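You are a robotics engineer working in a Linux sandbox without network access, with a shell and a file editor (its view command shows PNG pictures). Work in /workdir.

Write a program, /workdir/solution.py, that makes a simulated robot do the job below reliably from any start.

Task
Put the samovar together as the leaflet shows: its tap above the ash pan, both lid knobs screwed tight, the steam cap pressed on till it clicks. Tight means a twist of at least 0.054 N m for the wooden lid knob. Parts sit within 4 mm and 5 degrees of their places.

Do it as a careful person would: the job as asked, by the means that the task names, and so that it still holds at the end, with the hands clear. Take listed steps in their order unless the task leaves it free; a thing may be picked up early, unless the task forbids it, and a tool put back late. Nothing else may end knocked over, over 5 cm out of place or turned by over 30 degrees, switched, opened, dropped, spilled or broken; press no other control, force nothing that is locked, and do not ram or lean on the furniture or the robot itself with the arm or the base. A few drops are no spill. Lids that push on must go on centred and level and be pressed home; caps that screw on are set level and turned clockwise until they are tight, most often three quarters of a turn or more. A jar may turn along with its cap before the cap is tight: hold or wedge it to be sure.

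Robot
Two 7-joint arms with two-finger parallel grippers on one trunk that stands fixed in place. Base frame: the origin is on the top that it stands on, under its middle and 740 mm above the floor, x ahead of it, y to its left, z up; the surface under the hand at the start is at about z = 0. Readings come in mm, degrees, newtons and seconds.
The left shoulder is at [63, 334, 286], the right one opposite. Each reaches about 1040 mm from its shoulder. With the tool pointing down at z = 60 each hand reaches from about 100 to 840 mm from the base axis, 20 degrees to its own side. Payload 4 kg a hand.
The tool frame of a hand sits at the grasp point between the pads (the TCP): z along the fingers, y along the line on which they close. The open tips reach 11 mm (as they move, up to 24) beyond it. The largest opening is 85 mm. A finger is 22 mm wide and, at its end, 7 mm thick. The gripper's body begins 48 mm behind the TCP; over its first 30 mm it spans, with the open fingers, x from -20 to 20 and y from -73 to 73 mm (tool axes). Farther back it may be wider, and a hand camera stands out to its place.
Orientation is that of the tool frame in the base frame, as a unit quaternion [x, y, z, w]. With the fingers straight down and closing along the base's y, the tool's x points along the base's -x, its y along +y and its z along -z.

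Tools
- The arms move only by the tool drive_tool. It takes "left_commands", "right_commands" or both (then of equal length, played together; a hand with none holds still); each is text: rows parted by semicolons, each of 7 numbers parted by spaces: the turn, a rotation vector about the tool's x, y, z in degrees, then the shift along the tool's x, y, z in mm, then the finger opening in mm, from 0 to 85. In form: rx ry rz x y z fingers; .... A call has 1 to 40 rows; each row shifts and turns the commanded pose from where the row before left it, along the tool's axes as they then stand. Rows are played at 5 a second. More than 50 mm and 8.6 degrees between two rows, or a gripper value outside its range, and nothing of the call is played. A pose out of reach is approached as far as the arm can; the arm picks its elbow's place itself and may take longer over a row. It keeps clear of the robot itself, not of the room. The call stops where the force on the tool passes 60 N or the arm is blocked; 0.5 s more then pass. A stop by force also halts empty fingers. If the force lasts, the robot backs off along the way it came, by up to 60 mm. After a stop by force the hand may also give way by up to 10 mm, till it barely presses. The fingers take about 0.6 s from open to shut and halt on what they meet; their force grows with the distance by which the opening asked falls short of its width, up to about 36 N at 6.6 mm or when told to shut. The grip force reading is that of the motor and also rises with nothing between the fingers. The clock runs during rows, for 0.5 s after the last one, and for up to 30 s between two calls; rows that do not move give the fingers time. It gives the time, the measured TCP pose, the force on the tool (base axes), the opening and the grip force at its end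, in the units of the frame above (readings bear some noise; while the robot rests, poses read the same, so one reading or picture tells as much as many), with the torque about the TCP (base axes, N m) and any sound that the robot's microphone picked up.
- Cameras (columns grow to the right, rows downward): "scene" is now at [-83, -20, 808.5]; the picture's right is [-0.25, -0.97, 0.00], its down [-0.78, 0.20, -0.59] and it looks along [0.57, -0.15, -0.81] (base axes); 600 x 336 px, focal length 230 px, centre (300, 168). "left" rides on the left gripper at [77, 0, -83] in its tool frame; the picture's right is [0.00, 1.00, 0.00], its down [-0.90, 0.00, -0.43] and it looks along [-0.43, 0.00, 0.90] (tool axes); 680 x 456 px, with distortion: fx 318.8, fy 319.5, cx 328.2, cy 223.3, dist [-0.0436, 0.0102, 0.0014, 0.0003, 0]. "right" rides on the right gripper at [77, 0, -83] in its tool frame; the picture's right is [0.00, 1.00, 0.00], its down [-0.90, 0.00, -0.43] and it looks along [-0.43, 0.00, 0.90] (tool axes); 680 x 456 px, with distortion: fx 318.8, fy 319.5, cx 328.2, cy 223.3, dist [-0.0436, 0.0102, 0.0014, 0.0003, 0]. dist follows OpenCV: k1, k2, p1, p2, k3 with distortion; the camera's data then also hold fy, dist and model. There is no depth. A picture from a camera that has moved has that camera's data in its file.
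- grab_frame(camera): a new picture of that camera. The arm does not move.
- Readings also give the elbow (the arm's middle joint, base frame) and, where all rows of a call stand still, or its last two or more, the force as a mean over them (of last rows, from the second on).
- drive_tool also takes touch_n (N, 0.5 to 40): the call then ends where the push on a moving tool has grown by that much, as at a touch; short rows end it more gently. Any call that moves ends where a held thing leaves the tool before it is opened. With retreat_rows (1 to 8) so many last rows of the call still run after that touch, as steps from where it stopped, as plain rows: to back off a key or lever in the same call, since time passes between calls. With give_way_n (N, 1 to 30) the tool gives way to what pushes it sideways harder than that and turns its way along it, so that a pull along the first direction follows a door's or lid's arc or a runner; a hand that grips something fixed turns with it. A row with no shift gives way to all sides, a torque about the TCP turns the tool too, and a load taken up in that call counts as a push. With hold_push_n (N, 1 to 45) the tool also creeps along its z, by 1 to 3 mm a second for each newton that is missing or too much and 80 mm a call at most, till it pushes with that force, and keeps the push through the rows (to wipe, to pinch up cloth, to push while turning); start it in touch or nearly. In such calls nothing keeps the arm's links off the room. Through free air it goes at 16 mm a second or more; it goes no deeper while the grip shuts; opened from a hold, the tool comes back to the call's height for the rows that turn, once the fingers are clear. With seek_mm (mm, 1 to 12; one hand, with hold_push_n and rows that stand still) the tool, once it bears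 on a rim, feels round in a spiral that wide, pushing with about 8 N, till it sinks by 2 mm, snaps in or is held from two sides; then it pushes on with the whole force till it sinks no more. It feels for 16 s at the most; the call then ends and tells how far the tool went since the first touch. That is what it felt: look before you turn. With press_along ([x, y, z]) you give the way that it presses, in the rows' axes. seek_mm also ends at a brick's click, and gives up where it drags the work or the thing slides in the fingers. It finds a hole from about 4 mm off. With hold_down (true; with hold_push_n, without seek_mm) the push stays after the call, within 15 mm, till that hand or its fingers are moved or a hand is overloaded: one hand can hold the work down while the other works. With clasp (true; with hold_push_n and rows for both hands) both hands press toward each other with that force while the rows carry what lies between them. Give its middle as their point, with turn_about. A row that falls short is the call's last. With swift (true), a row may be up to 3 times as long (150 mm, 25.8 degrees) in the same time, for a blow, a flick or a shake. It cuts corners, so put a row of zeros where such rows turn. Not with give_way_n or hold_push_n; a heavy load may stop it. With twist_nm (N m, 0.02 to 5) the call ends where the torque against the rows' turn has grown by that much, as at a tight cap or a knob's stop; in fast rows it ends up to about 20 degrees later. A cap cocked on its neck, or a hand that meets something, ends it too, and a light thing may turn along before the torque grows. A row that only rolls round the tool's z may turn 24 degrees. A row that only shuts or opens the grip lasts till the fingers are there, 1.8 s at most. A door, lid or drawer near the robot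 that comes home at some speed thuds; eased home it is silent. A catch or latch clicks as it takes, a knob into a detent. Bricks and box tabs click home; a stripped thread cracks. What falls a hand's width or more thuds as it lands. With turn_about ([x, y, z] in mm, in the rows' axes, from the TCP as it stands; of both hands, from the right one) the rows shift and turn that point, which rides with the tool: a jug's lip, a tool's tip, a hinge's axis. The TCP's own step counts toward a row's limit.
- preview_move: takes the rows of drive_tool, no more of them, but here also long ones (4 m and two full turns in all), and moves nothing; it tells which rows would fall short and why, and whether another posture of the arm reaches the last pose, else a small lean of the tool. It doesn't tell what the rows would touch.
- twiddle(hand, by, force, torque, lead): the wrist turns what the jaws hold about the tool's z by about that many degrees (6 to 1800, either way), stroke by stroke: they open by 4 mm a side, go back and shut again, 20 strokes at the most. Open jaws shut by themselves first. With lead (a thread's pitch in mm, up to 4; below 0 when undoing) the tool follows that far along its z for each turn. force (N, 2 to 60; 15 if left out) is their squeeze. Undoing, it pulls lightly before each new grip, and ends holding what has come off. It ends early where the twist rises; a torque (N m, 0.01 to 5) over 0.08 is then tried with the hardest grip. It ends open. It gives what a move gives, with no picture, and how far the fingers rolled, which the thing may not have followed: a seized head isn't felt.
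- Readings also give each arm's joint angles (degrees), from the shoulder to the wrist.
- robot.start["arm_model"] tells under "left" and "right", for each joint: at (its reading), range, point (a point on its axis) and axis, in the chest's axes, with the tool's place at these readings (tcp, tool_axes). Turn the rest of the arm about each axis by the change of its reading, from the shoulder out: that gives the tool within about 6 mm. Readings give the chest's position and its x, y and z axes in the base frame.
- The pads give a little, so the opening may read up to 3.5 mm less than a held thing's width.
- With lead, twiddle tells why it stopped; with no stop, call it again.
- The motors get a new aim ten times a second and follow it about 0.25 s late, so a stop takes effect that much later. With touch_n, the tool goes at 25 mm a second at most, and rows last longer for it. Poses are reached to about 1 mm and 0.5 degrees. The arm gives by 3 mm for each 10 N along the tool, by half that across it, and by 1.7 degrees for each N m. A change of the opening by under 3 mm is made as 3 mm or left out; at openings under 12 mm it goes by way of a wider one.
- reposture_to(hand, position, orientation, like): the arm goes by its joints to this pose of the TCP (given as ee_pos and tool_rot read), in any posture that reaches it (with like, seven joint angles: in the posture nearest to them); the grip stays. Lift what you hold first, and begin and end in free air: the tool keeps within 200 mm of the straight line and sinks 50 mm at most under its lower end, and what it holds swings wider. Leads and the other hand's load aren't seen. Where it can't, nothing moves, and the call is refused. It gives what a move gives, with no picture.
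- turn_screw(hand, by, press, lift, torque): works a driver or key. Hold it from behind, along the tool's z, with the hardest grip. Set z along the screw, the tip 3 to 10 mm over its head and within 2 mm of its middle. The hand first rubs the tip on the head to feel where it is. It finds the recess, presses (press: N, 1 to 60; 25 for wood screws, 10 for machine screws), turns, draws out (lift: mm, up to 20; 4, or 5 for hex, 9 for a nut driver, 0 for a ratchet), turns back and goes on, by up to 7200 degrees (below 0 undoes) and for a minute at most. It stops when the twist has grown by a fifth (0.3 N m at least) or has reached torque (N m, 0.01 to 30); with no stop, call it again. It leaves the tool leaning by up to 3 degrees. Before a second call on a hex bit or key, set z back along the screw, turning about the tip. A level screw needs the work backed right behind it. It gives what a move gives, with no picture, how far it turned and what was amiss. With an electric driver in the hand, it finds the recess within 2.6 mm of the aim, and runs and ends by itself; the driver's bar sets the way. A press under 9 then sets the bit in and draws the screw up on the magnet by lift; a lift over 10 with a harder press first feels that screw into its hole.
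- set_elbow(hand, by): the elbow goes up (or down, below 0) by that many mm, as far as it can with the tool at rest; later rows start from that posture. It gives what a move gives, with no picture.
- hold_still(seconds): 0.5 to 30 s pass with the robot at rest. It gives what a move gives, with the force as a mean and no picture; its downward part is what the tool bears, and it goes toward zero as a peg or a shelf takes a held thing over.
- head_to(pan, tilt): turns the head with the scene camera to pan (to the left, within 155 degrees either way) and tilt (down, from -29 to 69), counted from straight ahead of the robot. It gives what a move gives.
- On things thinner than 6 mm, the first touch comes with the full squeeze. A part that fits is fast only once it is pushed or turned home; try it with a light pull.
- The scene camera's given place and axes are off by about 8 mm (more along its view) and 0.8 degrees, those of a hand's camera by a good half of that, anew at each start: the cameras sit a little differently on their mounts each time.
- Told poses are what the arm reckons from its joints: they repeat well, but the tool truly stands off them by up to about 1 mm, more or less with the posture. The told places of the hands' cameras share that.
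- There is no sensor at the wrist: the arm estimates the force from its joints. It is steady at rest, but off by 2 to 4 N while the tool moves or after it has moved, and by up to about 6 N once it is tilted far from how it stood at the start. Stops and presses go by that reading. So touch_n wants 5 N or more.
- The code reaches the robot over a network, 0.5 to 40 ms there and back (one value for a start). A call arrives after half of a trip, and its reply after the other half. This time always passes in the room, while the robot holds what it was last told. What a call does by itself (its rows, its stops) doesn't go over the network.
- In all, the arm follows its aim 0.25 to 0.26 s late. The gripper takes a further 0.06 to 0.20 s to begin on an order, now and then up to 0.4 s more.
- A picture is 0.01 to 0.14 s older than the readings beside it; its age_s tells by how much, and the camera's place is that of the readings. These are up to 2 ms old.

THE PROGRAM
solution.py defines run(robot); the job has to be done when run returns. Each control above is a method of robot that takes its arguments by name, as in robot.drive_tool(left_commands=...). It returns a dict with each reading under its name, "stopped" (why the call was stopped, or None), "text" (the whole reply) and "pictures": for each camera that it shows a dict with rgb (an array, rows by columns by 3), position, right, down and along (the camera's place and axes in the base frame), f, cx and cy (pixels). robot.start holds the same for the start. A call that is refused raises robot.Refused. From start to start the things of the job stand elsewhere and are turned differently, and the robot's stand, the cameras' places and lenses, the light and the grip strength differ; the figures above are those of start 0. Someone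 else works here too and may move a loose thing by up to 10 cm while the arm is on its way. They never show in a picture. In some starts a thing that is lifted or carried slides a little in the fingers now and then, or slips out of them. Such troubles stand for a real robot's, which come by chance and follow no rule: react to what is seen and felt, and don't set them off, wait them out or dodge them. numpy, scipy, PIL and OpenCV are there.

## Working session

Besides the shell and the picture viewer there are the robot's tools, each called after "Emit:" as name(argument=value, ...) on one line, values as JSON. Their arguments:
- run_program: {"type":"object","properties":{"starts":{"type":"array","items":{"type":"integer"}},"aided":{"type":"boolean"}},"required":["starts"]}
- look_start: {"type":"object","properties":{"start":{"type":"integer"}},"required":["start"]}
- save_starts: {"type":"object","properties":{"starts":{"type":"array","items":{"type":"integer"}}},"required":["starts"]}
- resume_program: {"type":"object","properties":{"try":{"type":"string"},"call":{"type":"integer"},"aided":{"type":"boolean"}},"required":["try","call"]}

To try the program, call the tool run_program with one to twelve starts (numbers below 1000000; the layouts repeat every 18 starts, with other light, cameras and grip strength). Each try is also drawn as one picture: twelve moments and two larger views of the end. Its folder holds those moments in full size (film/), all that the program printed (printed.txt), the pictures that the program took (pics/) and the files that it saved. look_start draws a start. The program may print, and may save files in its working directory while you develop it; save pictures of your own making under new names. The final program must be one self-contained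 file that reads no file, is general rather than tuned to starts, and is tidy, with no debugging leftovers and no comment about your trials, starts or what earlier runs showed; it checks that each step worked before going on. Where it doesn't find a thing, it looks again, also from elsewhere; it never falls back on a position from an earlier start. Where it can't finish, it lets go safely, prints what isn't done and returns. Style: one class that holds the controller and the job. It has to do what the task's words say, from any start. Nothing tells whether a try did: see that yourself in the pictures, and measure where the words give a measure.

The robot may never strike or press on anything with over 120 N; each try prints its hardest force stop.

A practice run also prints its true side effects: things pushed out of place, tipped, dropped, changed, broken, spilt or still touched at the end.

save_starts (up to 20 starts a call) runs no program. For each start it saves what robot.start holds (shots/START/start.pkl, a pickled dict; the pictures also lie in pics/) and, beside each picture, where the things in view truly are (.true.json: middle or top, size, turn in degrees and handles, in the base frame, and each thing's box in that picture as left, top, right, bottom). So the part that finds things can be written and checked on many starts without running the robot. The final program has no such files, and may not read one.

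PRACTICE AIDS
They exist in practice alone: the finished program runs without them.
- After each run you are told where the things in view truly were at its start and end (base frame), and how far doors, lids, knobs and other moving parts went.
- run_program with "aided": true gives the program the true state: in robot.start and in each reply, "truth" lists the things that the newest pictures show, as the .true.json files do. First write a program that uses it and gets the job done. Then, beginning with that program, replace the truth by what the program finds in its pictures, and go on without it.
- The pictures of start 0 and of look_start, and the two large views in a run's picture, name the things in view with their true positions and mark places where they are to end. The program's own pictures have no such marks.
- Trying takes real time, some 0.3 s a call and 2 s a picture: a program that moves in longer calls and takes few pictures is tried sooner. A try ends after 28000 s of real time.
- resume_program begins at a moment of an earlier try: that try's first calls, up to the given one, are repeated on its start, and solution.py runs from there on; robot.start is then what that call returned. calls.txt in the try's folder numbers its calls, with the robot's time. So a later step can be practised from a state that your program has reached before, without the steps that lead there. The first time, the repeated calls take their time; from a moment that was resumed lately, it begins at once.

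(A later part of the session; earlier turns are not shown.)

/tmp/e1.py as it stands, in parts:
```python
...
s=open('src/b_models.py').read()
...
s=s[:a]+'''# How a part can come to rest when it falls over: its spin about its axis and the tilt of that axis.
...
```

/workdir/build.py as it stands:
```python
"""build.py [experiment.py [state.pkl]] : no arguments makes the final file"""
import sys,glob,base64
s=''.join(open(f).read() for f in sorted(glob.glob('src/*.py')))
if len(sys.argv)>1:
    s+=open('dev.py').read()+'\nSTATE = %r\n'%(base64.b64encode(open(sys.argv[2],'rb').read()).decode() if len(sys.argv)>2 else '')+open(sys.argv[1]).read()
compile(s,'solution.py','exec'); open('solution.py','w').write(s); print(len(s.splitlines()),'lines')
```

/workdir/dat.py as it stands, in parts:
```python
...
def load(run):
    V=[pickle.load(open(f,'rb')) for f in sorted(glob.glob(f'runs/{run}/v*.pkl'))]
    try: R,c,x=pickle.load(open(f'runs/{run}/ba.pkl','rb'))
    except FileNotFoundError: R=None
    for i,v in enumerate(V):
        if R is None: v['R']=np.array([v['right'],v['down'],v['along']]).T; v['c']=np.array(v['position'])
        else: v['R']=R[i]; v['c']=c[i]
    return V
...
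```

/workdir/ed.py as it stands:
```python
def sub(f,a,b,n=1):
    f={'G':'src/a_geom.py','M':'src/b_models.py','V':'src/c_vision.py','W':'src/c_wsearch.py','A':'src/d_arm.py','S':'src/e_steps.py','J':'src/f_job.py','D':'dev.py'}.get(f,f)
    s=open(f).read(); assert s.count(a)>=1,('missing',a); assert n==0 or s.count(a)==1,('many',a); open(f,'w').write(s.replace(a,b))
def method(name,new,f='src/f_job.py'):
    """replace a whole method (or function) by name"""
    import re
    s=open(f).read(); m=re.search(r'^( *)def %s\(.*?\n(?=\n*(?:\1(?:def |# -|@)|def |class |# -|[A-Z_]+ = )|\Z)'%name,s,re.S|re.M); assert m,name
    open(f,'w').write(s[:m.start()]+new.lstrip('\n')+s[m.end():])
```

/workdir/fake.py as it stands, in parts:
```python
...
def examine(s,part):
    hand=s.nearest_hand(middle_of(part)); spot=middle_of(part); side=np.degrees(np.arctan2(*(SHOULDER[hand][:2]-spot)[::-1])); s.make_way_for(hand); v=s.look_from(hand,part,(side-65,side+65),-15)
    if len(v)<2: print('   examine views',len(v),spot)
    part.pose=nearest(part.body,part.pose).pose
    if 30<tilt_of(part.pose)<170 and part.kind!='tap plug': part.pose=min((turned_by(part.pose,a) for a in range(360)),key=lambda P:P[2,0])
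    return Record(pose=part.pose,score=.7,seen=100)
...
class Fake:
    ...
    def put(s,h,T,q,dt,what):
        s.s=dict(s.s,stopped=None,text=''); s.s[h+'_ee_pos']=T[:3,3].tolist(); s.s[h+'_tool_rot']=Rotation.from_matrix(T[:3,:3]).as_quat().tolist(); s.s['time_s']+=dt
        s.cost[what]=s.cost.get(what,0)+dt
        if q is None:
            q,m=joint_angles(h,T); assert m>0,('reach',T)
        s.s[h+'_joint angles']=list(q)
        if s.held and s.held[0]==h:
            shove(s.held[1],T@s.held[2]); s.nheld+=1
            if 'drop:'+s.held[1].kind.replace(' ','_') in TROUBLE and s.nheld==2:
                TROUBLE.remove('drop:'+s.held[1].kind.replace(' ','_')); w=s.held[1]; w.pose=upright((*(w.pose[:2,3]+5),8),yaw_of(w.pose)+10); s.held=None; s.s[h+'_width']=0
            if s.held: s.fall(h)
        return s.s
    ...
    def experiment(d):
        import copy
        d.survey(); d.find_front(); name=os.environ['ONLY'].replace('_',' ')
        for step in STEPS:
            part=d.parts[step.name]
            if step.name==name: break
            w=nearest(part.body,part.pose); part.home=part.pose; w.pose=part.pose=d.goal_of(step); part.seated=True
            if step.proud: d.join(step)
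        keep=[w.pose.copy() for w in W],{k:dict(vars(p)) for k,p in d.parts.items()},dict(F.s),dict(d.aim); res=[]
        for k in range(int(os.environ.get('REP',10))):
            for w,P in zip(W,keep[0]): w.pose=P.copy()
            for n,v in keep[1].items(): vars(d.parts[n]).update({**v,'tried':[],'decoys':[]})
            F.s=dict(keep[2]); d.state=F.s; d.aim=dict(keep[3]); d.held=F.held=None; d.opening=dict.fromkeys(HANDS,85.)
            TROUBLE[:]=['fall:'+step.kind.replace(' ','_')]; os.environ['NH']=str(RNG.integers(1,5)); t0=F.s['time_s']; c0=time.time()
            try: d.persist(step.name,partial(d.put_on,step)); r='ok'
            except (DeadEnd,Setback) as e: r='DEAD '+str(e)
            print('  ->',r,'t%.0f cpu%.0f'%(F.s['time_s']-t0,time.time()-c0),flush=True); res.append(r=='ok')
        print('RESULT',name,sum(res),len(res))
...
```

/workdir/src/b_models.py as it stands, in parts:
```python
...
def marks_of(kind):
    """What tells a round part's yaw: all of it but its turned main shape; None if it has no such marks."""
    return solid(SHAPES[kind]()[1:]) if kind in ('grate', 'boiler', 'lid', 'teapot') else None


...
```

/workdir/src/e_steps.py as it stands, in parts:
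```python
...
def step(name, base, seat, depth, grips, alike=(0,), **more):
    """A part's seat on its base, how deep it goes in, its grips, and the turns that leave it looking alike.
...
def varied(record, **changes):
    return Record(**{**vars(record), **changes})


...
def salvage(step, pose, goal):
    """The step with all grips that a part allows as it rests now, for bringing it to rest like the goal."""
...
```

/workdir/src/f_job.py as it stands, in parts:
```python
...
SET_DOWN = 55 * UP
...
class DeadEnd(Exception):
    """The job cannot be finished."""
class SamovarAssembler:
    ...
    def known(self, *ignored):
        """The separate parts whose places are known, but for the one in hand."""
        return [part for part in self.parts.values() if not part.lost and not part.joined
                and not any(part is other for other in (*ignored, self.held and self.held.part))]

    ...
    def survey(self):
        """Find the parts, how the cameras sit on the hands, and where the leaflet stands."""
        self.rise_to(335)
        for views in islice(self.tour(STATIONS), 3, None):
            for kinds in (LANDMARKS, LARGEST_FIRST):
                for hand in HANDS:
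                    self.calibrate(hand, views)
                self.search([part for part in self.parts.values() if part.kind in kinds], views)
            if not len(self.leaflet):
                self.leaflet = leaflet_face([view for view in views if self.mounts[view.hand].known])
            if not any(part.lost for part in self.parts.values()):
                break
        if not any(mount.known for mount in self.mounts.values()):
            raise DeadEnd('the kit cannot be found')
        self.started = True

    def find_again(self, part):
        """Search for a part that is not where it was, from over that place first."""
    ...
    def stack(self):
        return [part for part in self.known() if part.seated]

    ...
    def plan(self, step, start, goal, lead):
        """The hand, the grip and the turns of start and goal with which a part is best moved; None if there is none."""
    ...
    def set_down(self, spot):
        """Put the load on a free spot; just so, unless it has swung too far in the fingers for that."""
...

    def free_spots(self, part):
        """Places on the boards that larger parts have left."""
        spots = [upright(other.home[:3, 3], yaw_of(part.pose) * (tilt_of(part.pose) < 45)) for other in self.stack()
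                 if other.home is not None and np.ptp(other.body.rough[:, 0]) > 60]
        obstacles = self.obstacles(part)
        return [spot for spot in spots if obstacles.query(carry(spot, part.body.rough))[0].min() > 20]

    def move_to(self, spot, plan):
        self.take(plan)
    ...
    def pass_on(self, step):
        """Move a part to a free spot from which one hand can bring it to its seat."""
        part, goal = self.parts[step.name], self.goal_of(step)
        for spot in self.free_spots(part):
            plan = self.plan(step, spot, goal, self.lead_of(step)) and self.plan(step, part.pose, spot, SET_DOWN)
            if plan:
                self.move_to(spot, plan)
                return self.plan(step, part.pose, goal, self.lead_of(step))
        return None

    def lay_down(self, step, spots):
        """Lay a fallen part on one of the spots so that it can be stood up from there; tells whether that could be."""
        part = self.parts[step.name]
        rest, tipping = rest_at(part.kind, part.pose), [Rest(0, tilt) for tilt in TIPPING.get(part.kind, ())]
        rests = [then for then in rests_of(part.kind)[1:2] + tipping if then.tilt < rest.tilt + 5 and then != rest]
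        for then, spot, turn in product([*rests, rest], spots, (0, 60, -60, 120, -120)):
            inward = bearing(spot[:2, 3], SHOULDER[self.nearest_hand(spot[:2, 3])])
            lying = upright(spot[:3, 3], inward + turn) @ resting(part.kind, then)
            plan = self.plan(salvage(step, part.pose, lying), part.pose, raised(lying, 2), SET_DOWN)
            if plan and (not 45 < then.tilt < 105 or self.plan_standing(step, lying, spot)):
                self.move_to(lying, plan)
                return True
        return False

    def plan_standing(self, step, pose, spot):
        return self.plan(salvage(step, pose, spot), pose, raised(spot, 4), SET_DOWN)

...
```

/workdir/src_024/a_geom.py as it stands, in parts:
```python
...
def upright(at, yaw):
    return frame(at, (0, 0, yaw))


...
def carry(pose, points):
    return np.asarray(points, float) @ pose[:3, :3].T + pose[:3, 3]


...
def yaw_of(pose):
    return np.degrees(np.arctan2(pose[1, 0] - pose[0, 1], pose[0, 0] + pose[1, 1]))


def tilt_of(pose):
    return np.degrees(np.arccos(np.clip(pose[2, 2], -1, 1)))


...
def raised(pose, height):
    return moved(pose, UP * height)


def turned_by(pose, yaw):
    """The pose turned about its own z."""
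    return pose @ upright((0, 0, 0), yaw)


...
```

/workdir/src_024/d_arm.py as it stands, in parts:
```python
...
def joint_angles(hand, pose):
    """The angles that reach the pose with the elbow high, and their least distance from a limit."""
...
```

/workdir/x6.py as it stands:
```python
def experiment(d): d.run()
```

```bash
cd /workdir; grep -v Setback /tmp/f2.txt | head -150; grep -B1 -A12 "tap plug" /tmp/f1.txt | grep Setback | sort | uniq -c
```

```text
FELL steam cap 141 [506. -30.] top to 1 gap 34 t99
   examine views 1 [505.7 -30. ]
    salvage right cost 22 gc 11
    salvage right cost 17 gc 4
  -> ok t164 cpu24
FELL steam cap 90 [434. -59.] top to 63 gap 48 t99
   examine views 1 [434.3 -58.8]
    salvage right cost 16 gc 4
  -> ok t119 cpu13
FELL steam cap 141 [657.  69.] top to 10 gap 9 t92
    salvage left cost 41 gc 11
    salvage right cost 16 gc 4
  -> ok t170 cpu18
FELL steam cap 90 [614.  42.] top to -138 gap 3 t94
  -> DEAD the steam cap is where no hand can take it t48 cpu12
FELL steam cap 90 [554. -30.] top to 129 gap 2 t99
   examine views 1 [554.1 -30.2]
  -> DEAD the steam cap is where no hand can take it t56 cpu13
FELL steam cap 141 [475. -78.] top to 141 gap 3 t97
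   examine views 1 [474.6 -77.7]
    salvage right cost 17 gc 4
    salvage right cost 17 gc 4
  -> ok t159 cpu19
FELL steam cap 90 [637.  62.] top to -44 gap 6 t94
  -> DEAD the steam cap is where no hand can take it t48 cpu9
FELL steam cap 90 [628.  48.] top to 162 gap 5 t92
  -> DEAD the steam cap is where no hand can take it t46 cpu8
FELL steam cap 141 [442. -80.] top to 108 gap 29 t99
   examine views 1 [442.3 -79.7]
    salvage right cost 13 gc 3
    salvage right cost 17 gc 4
  -> ok t163 cpu19
FELL steam cap 141 [458. -29.] top to 38 gap 52 t99
    salvage right cost 13 gc 3
    salvage right cost 17 gc 4
  -> ok t174 cpu22
RESULT steam cap 6 10
0 sim 248 {'drive': 381, 'roll': 274, 'reposture': 566} cpu 160
FELL knob 57 [ 500. -302.] top to -67 gap 43 t92
   examine views 1 [ 500.3 -302.1]
    salvage right cost 11 gc 1
  -> ok t250 cpu9
FELL knob 57 [665.  19.] top to -164 gap 5 t86
  -> DEAD the left knob is where no hand can take it t51 cpu10
FELL knob 124 [ 577. -307.] top to 12 gap 67 t91
    salvage right cost 13 gc 0
    salvage right cost 15 gc 2
  -> ok t302 cpu12
FELL knob 124 [ 573. -274.] top to -44 gap 36 t92
    salvage right cost 11 gc 1
    salvage right cost 15 gc 2
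  -> ok t304 cpu14
FELL knob 90 [627. -62.] top to -73 gap 39 t86
    salvage right cost 16 gc 2
  -> ok t263 cpu9
FELL knob 124 [714. -13.] top to 153 gap 60 t88
    salvage right cost 10 gc 0
    salvage right cost 15 gc 2
  -> ok t302 cpu12
FELL knob 57 [ 602. -175.] top to -87 gap 14 t92
   examine views 1 [ 601.8 -175. ]
    salvage right cost 29 gc 11
  -> ok t251 cpu8
FELL knob 57 [683.  17.] top to 41 gap 21 t88
    salvage left cost 24 gc 11
  -> ok t277 cpu8
FELL knob 90 [ 592. -172.] top to 5 gap 3 t92
   examine views 1 [ 592.3 -172.3]
  -> DEAD the left knob is where no hand can take it t36 cpu11
FELL knob 124 [705.  32.] top to 173 gap 31 t86
    salvage right cost 14 gc 0
    salvage right cost 15 gc 2
  -> ok t311 cpu11
RESULT left knob 8 10
0 sim 385 {'drive': 719, 'roll': 329, 'reposture': 422, 'twiddle': 952} cpu 107
FELL crown 180 [515.  -8.] top to 1 gap 37 t91
    salvage right cost 21 gc 3
Traceback (most recent call last):
  File "<string>", line 2063, in run
  File "/workdir/fake.py", line 160, in experiment
  File "<string>", line 2029, in persist
  File "<string>", line 1911, in persist
  File "<string>", line 2025, in logged
  File "<string>", line 1829, in put_on
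  File "<string>", line 1786, in stand_up
  File "<string>", line 1771, in lay_down
  File "<string>", line 1749, in move_to
  File "<string>", line 2007, in set_down
  File "<string>", line 1651, in set_down
  File "<string>", line 1636, in withdraw
  File "<string>", line 1043, in glide
  File "<string>", line 1024, in drive
  File "<string>", line 1967, in call
  File "/workdir/fake.py", line 105, in drive_tool
  File "/workdir/fake.py", line 73, in put
AssertionError: ('reach', array([[  -0. ,   -0.6,   -0.8,  467.7],

0 sim 149 {'drive': 30, 'roll': 71, 'reposture': 47} cpu 36
FELL teapot 67 [ 358. -157.] top to -67 gap 28 t96
    salvage right cost 13 gc 1
  -> DEAD the teapot is where no hand can take it t47 cpu22
FELL teapot 67 [536. 225.] top to -164 gap 45 t87
    salvage left cost 12 gc 2
    salvage left cost 26 gc 17
  -> ok t127 cpu12
FELL teapot 67 [433. -81.] top to -49 gap 6 t93
    salvage right cost 20 gc 1
    salvage right cost 31 gc 17
  -> ok t117 cpu10
FELL teapot 67 [493. 182.] top to 45 gap 12 t87
    salvage left cost 12 gc 2
    salvage left cost 26 gc 17
  -> ok t125 cpu13
FELL teapot 67 [541. 209.] top to 138 gap 42 t87
    salvage left cost 11 gc 2
  -> DEAD the teapot is where no hand can take it t52 cpu6
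FELL teapot 67 [557. 169.] top to -112 gap 21 t90
    salvage left cost 12 gc 3
    salvage left cost 26 gc 17
  -> ok t128 cpu13
FELL teapot 67 [350.  -4.] top to -171 gap 101 t93
    salvage right cost 11 gc 2
    salvage left cost 31 gc 17
  -> ok t133 cpu11
FELL teapot 67 [488. 198.] top to 129 gap 15 t90
    salvage left cost 11 gc 2
  -> DEAD the teapot is where no hand can take it t57 cpu9
FELL teapot 67 [365. -80.] top to 122 gap 55 t96
    salvage right cost 12 gc 2
  -> DEAD the teapot is where no hand can take it t48 cpu8
FELL teapot 67 [437. -53.] top to 86 gap 15 t96
    salvage right cost 13 gc 2
  -> DEAD the teapot is where no hand can take it t51 cpu5
RESULT teapot 5 10
0 sim 126 {'drive': 282, 'roll': 244, 'reposture': 433} cpu 112
Traceback (most recent call last):
  File "<string>", line 2063, in run
  File "/workdir/fake.py", line 160, in experiment
  File "<string>", line 2029, in persist
  File "<string>", line 1906, in persist
  File "<string>", line 1888, in recover
  File "<string>", line 1636, in withdraw
  File "<string>", line 1043, in glide
  File "<string>", line 1024, in drive
  File "<string>", line 1967, in call
  File "/workdir/fake.py", line 105, in drive_tool
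  File "/workdir/fake.py", line 73, in put
AssertionError: ('reach', array([[   0.7,   -0.5,   -0.4,  562.4],

0 sim 79 {'drive': 11, 'roll': 47, 'reposture': 21} cpu 3
      3 Setback with the flue pipe: it slipped out of the fingers.
     10 Setback with the tap plug: it slipped out of the fingers.
     11 Setback with the tap plug: there is no clear way.
```

Emit:
look_start(start=0)

```text
time_s: 0.0
left_ee_pos: [460.6, 3.4, 373.7]
left_tool_rot: [0.0, 1.0, 0.001, 0.0]
left_ft_force: [0.0, 0.0, 0.0]
left_wrist_torque: [0.0, 0.0, 0.0]
left_width: 85.3
left_grip_force: 0.1
left_joint angles: [38.2, 29.0, -1.8, 55.7, 1.0, 95.4, 140.3]
left_elbow: [223.9, 208.1, 653.9]
right_ee_pos: [498.8, -335.3, 244.3]
right_tool_rot: [0.0, 1.0, 0.0, 0.0]
right_ft_force: [0.0, 0.0, 0.0]
right_wrist_torque: [0.0, 0.0, 0.0]
right_width: 85.3
right_grip_force: 0.1
right_joint angles: [22.8, 22.6, 33.7, 93.4, -13.3, 68.0, -166.1]
right_elbow: [215.1, -272.1, 673.3]
chest position: [0.2, -0.2, 285.8]
chest axes: [[1.0, 0.0, 0.0], [0.0, 1.0, 0.0], [0.0, 0.0, 1.0]]
head pan, tilt: [-14.5, 53.8]
pictures: runs/026_start0/pics/000_scene.png, runs/026_start0/pics/000_right.png, runs/026_start0/pics/000_left.png
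```

View /workdir/runs/026_start0/pics/000_scene.png

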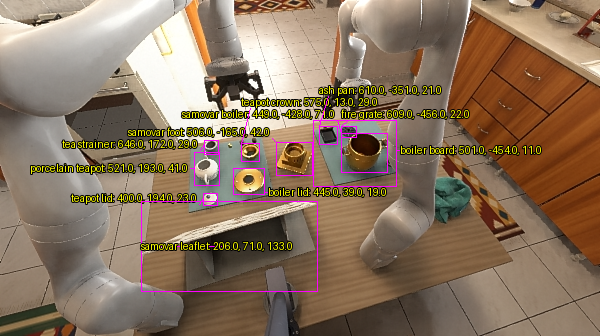

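```bash
cd /workdir && python - <<'EOF'
import json,glob
for st in ('0','5'):
    T=[]
    for f in glob.glob(f'shots/{st}/pics/*.true.json'):
        for t in json.load(open(f))['things']:
            if not any(t['name']==u['name'] and t['centre']==u['centre'] for u in T): T.append(t)
    print(st)
    for t in T: print('  ',t['name'],t['centre'],t.get('size'),t['yaw'],t['foot_top_z'])
EOF
cat sl.py; ls runs | tail -30
```

```text
0
   samovar foot [506.0, -165.0, 42.0] [124.0, 124.0, 84.0] 58.0 [0.0, 84.0]
   fire grate [609.0, -456.0, 22.0] [73.0, 73.0, 27.0] 89.0 [8.0, 35.0]
   samovar boiler [449.0, -428.0, 71.0] [190.0, 186.0, 125.0] 89.0 [8.0, 133.0]
   flue pipe [388.0, -564.0, 83.0] [52.0, 52.0, 150.0] 89.0 [8.0, 158.0]
   boiler lid [445.0, 39.0, 19.0] [124.0, 124.0, 22.0] 90.0 [8.0, 30.0]
   teapot crown [575.0, 13.0, 29.0] [77.0, 77.0, 41.0] 90.0 [8.0, 49.0]
   porcelain teapot [521.0, 193.0, 41.0] [149.0, 88.0, 66.0] 180.0 [8.0, 74.0]
   tea strainer [646.0, 172.0, 29.0] [54.0, 54.0, 41.0] 90.0 [8.0, 49.0]
   teapot lid [400.0, 194.0, 23.0] [52.0, 52.0, 30.0] 90.0 [8.0, 38.0]
   ash pan [610.0, -351.0, 21.0] [70.0, 94.0, 26.0] 89.0 [8.0, 34.0]
   tap plug [485.0, -569.0, 35.0] [28.0, 17.0, 54.0] 89.0 [8.0, 62.0]
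   wooden lid knob [650.0, -13.0, 21.0] [21.0, 21.0, 26.0] 90.0 [8.0, 34.0]
   wooden lid knob [650.0, 42.0, 21.0] [21.0, 21.0, 26.0] 90.0 [8.0, 34.0]
   steam cap [651.0, 97.0, 17.0] [16.0, 16.0, 18.0] 90.0 [8.0, 26.0]
   boiler board [501.0, -454.0, 11.0] [320.0, 320.0, 22.0] 89.0 [0.0, 22.0]
   samovar leaflet [206.0, 71.0, 133.0] [420.0, 193.0, 265.0] 93.0 [0.0, 265.0]
5
   samovar foot [378.0, 84.0, 42.0] [124.0, 124.0, 84.0] 56.0 [0.0, 84.0]
   fire grate [268.0, -197.0, 22.0] [73.0, 73.0, 27.0] 46.0 [8.0, 35.0]
   samovar boiler [171.0, -66.0, 71.0] [190.0, 186.0, 125.0] 46.0 [8.0, 133.0]
   flue pipe [33.0, -122.0, 83.0] [52.0, 52.0, 150.0] 46.0 [8.0, 158.0]
   boiler lid [469.0, 257.0, 19.0] [124.0, 124.0, 22.0] 52.0 [8.0, 30.0]
   teapot crown [556.0, 157.0, 29.0] [77.0, 77.0, 41.0] 52.0 [8.0, 49.0]
   porcelain teapot [624.0, 333.0, 41.0] [149.0, 88.0, 66.0] 142.0 [8.0, 74.0]
   tea strainer [710.0, 239.0, 29.0] [54.0, 54.0, 41.0] 52.0 [8.0, 49.0]
   teapot lid [529.0, 407.0, 23.0] [52.0, 52.0, 30.0] 52.0 [8.0, 38.0]
   ash pan [341.0, -121.0, 21.0] [70.0, 94.0, 26.0] 46.0 [8.0, 34.0]
   tap plug [100.0, -192.0, 35.0] [28.0, 17.0, 54.0] 46.0 [8.0, 62.0]
   wooden lid knob [599.0, 91.0, 21.0] [21.0, 21.0, 26.0] 52.0 [8.0, 34.0]
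   wooden lid knob [634.0, 134.0, 21.0] [21.0, 21.0, 26.0] 52.0 [8.0, 34.0]
   steam cap [668.0, 177.0, 17.0] [16.0, 16.0, 18.0] 52.0 [8.0, 26.0]
   samovar leaflet [374.0, 519.0, 133.0] [420.0, 193.0, 265.0] 43.0 [0.0, 265.0]
   teapot board [579.0, 267.0, 4.0] [320.0, 320.0, 8.0] 52.0 [0.0, 8.0]
import re,glob,subprocess,pickle,numpy as np
for f in sorted(glob.glob('runs/0[12]*_start*/log.txt')):
    txt=open(f).read(); run=f.split('/')[1]
    calls=list(re.finditer(r'^(\d+) (\w+) (\{.*?) -> (.*?)(?=^\d+ \w+ \{|\Z)',txt,re.S|re.M))
    if run.startswith(('017','025_start15')): continue
    for i,m in enumerate(calls):
        if 'left the tool' in m[4]:
            hand=re.search(r"'(left|right)",m[3])[1]
            g=lambda m,k:(re.search(hand+'_'+k+r': (.*)',m[4]) or [0,''])[1]
            t=lambda m:float(re.search(r'time_s: (\S+)',m[4])[1])
            j=i
            while j>0 and not (calls[j][2]=='drive_tool' and re.search(r"': '(-?0.000 ){6}0.000'",calls[j][3])): j-=1
            print(run,m[1],m[2][:5],'grip',g(calls[j],'ee_pos'),'w',g(calls[j],'width'),'lost at',g(m,'ee_pos'),'dt %.1f'%(t(m)-t(calls[j])),'calls',i-j,re.findall(r'heard:.*',m[4]))
019_start142
020_start142
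021_start142
022_start142
023_start142
024_start150
024_start151
024_start152
024_start153
024_start154
024_start155
024_start156
024_start157
024_start158
024_start159
024_start160
024_start167
025_start136
025_start137
025_start139
025_start141
025_start142
025_start150
025_start151
025_start152
025_start153
025_start156
025_start158
025_start167
026_start0
```

```bash
cd /workdir && python sl.py; grep -h "ADOPT" runs/024_*/lines.txt | cut -c1-150 | head -40
```

```text
015_start109 68 drive grip [649.0, -345.7, 40.2] w 16.0 lost at [649.5, -345.8, 78.6] dt 2.0 calls 2 []
015_start109 102 repos grip [607.5, -319.0, 81.3] w 16.0 lost at [575.1, -207.5, 93.9] dt 31.6 calls 13 []
016_start124 57 repos grip [658.1, -353.9, 37.7] w 16.0 lost at [671.0, -214.7, 79.2] dt 3.9 calls 3 []
016_start128 78 repos grip [613.1, -462.5, 43.0] w 13.6 lost at [568.6, -374.7, 112.3] dt 3.6 calls 3 []
016_start128 98 repos grip [585.4, -406.0, 42.5] w 13.6 lost at [568.0, -220.6, 133.3] dt 3.7 calls 3 []
016_start128 214 repos grip [443.2, 15.1, 42.7] w 49.9 lost at [442.8, -34.9, 232.7] dt 4.4 calls 3 ['heard: thud']
016_start128 237 repos grip [449.9, -29.6, 42.5] w 49.9 lost at [451.3, -31.0, 159.0] dt 4.0 calls 3 []
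016_start130 79 repos grip [614.5, -466.4, 43.3] w 13.7 lost at [596.2, -397.4, 104.0] dt 3.5 calls 3 []
016_start131 76 drive grip [372.9, -151.6, 37.7] w 15.7 lost at [372.8, -151.6, 78.8] dt 2.2 calls 2 []
018_start133 138 drive grip [418.3, -192.7, 190.8] w 4.0 lost at [417.6, -191.9, 241.2] dt 2.6 calls 2 []
024_start154 591 repos grip [609.5, 201.7, 60.2] w 53.5 lost at [624.0, -13.9, 293.1] dt 5.2 calls 3 ['heard: thud']
024_start154 673 repos grip [432.6, -425.8, 60.8] w 52.5 lost at [485.4, -379.0, 407.8] dt 7.0 calls 4 ['heard: thud']
024_start155 82 repos grip [612.5, -457.0, 40.0] w 14.0 lost at [618.8, -458.3, 141.5] dt 3.5 calls 3 []
024_start155 222 drive grip [434.6, 14.2, 42.9] w 50.0 lost at [435.0, 14.7, 88.4] dt 1.6 calls 2 []
024_start159 57 repos grip [651.4, -350.3, 38.0] w 16.0 lost at [652.0, -351.2, 199.7] dt 4.0 calls 3 []
024_start159 251 drive grip [642.7, -302.4, 135.8] w 16.0 lost at [632.1, -217.7, 46.7] dt 118.9 calls 65 []
025_start141 81 repos grip [392.3, -571.5, 154.9] w 42.1 lost at [470.4, -322.9, 407.3] dt 6.1 calls 4 ['heard: thud']
319  load right knob 0.79/0.62/20 w20.0 [-0.2 -0.1  0.9] [ 0.1 -7.6  0. ] ADOPT cerr [-0.5  0.5 -1. ] t2/8 stop lag [ 0.5  0.3 -0. ]
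61  load ash pan 0.70/0.73/64 w16.0 [-0.   0.  -0.5] [-0.1  2.9  0. ] ADOPT err [ 0.6 -0.7  1.9] -0.7 t3  lag [-0.2 -0.2  0.1]
249  load left knob 0.59/0.69/29 w19.6 [0.1 0.  0.3] [-0.   2.2 -0. ] ADOPT err [-0.7 -0.6  0.1]  t0 stop lag [0.4 0.3 0. ]
548  load teapot 0.59/0.56/352 w8.0 [ 0.3  0.  -0.6] [ 0.2 -3.3  0.3] ADOPT err [-0.5  2.5  4.4] 0.2 t3  lag [0.4 0.  0.5]
139  load boiler 0.52/0.51/425 w4.0 [-0.1 -0.   1.6] [ 0.4 -1.5  0. ] ADOPT err [ 1.4  1.9 -0.5] 2.0 t0  lag [ 1.3 -0.  -0.4]
317  load left knob 0.73/0.71/23 w19.2 [ 0.2  0.  -0.2] [-0.   2.3  0. ] ADOPT err [-0.7 -0.5 -0.4]  t1  lag [ 0.2 -0.7  0.4]
274  load left knob 0.57/0.73/22 w19.6 [ 0.1  0.  -0.7] [-0.   2.2  0. ] ADOPT err [-0.2 -0.6  1.1]  t0  lag [ 0.5 -0.1 -0.6]
108  load ash pan 0.61/0.43/50 w16.1 [-0.  -0.1  0.9] [-0.  -3.1  0.4] ADOPT err [-0.9  0.4  1.8] -1.0 t3  lag [-0.5 -0.1  0.1]
287  load left knob 0.88/0.40/24 w20.5 [-0.2 -0.   0.6] [ 0.  -2.5  0. ] ADOPT err [ 0.8 -0.9 -0.9]  t0  lag [-0.  -0.3  0. ]
346  load right knob 0.78/0.53/24 w20.5 [-0.2 -0.   0.3] [ 0.1 -2.7  0. ] ADOPT err [ 0.6 -0.1 -0.6]  t0  lag [0.2 0.1 0.1]
348  load right knob 0.58/0.53/28 w20.5 [ 0.3 -0.1 -1.7] [0. 6. 0.] ADOPT cerr [-0.2  1.1  1.8] t3/6  lag [-0.2 -0.5 -0.4]
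90  load ash pan 0.67/0.70/182 w16.0 [ 0.  -0.1  0.5] [-0.7 -3.3  0.1] ADOPT cerr [-0.2  0.2  2.2] t173/4  lag [-0.1 -0.6  0.3]
210  load ash pan 0.64/0.67/71 w16.0 [-0.1  0.  -0.5] [ 0.3  2.4 -0.3] ADOPT cerr [-1.2  1.5  2.5] t180/2 stop lag [-0.2 -0.8  2.8]
217  load ash pan 0.50/0.67/176 w15.5 [ 0.1 -0.   9.7] [-0.2 11.8  0.3] ADOPT cerr [-1.8  2.  -0.8] t178/12  lag [0.3 0.3 0.7]
222  load ash pan 0.49/0.67/177 w15.5 [-0.2 -0.1 -3.7] [-0.4  0.9  0.3] ADOPT cerr [-2.2  1.   0.1] t172/1  lag [-0.5 -0.   0.5]
232  load ash pan 0.51/0.67/179 w15.5 [ 0.1  0.  -6.2] [-0.2 -6.2  0. ] ADOPT cerr [-2.1  1.8  0.6] t173/6  lag [ 0.5  0.3 -1. ]
242  load ash pan 0.51/0.67/177 w15.5 [-0.2  0.   5. ] [-0.2  6.  -0.1] ADOPT cerr [-1.4  1.6 -0.3] t179/6  lag [-0.3  0.1 -2. ]
245  load ash pan 0.57/0.67/88 w15.5 [-0.2  0.  -7.8] [-0.1 -6.4  0.2] ADOPT cerr [-2.5  1.5  3.4] t172/7 stop lag [-0.1 -0.3 -2.7]
352  load ash pan 0.63/0.59/49 w15.5 [0.  0.1 0. ] [-0.3  2.8  0. ] ADOPT cerr [0.5 0.  0.5] t174/3 stop lag [ 0.  -0.2 -2.5]
387  load ash pan 0.50/0.59/41 w16.0 [0.1 0.1 0.9] [-0.   3.9 -0.1] ADOPT cerr [ 0.1  0.1 -1.1] t177/4  lag [0. 0. 0.]
389  load ash pan 0.68/0.59/65 w16.0 [0.  0.  0.5] [-0.1 -4.1 -0.1] ADOPT cerr [-0.2  0.7  1.9] t176/0  lag [ 1.   0.2 -0.6]
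```

```bash
cd /workdir && cat > /tmp/e4.py <<'EOF'
from ed import *
method('free_spots','''
    def free_spots(self, part):
        """Places on the boards that the part itself and the larger ones have left."""
        homes = [other.home for other in (part, *self.stack())
                 if other.home is not None and (other is part or np.ptp(other.body.rough[:, 0]) > 60)]
        obstacles = self.obstacles(part)
        return [spot for spot in homes if obstacles.query(carry(spot, part.body.rough))[0].min() > 12]
''')
F='fake.py'
sub(F,"q,m=joint_angles(h,T); assert m>0,('reach',T)","q,m=joint_angles(h,T)\n            if m<=0: print('   short of reach'); q=s.s[h+'_joint angles']")
EOF
grep -n "home" src/f_job.py
```

```text
39:        self.parts = {name: Record(name=name, kind=kind, body=body_of(kind), marks=marks_of(kind), pose=None, home=None,
563:            part.home = found.pose
710:    def press_home(self, hand, part):
778:        spots = [upright(other.home[:3, 3], yaw_of(part.pose) * (tilt_of(part.pose) < 45)) for other in self.stack()
779:                 if other.home is not None and np.ptp(other.body.rough[:, 0]) > 60]
855:            self.press_home(hand, part)
922:            self.set_down(self.held.part.home)
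```

```bash
cd /workdir && cat > /tmp/e4.py <<'EOF'
from ed import *
sub('J',"""marks=marks_of(kind), pose=None, home=None,
                                   lost=True, seated=name == 'foot', joined=False, level=0.0, decoys=[], tried=[])""",
"""marks=marks_of(kind), pose=None, home=None,
                                   taken_at=None, lost=True, seated=name == 'foot', joined=False, level=0.0, decoys=[],
                                   tried=[])""")
sub('J',"            part.home = found.pose\n","            part.taken_at = found.pose\n")
sub('J',"self.set_down(self.held.part.home)","self.set_down(self.held.part.taken_at)")
sub('J',"""            raise DeadEnd('the kit cannot be found')
""","""            raise DeadEnd('the kit cannot be found')
        for part in self.known(self.foot):
            part.home = part.taken_at = part.pose
""")
method('free_spots','''
    def free_spots(self, part):
        """The places on the boards that the part itself and the larger ones have left."""
        return [upright(other.home[:3, 3], yaw_of(part.pose if tilt_of(part.pose) < 45 else other.home))
                for other in (*self.stack(), part)
                if other.home is not None and (other is part or np.ptp(other.body.rough[:, 0]) > 60)]

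    def plan_move(self, step, start, spot, above=0):
        """A plan for setting a part down at a spot, spun so that it has room there; None if there is none."""
        part = self.parts[step.name]
        obstacles = self.obstacles(part)
        spins = [spin for spin in step.spins
                 if obstacles.query(carry(turned_by(spot, spin), part.body.rough))[0].min() > 12]
        return self.plan(varied(step, spins=spins), start, raised(spot, above), SET_DOWN) if spins else None
''')
sub('J',"and self.plan(step, part.pose, spot, SET_DOWN)","and self.plan_move(step, part.pose, spot)")
sub('J',"plan = self.plan(salvage(step, part.pose, lying), part.pose, raised(lying, 2), SET_DOWN)","plan = self.plan_move(salvage(step, part.pose, lying), part.pose, lying, 2)")
sub('J',"return self.plan(salvage(step, pose, spot), pose, raised(spot, 4), SET_DOWN)","return self.plan_move(salvage(step, pose, spot), pose, spot, 4)")
F='fake.py'
sub(F,"q,m=joint_angles(h,T); assert m>0,('reach',T)","q,m=joint_angles(h,T)\n            if m<=0: print('   short of reach'); q=s.s[h+'_joint angles']")
sub(F,"part.home=part.pose; w.pose=","w.pose=")
EOF
PYTHONPATH=. python /tmp/e4.py; python build.py x6.py; (for k in ash_pan  boiler crown; do ONLY=$k REP=8 python fake.py 0 quiet; done > /tmp/f1.txt 2>&1 &  for k in grate strainer teapot_lid; do ONLY=$k REP=8 python fake.py 0 quiet; done > /tmp/f2.txt 2>&1 ; wait); grep -hv "slipped\|examine v" /tmp/f1.txt /tmp/f2.txt | tr '\n' ' ' | sed 's/FELL/\nFELL/g; s/  */ /g; s/is where no hand can take it//g'
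```

```text
2080 lines
Still running in the background as job /tmp/bash_jobs.1000/26201c8a2d96 (pid 30657).
```

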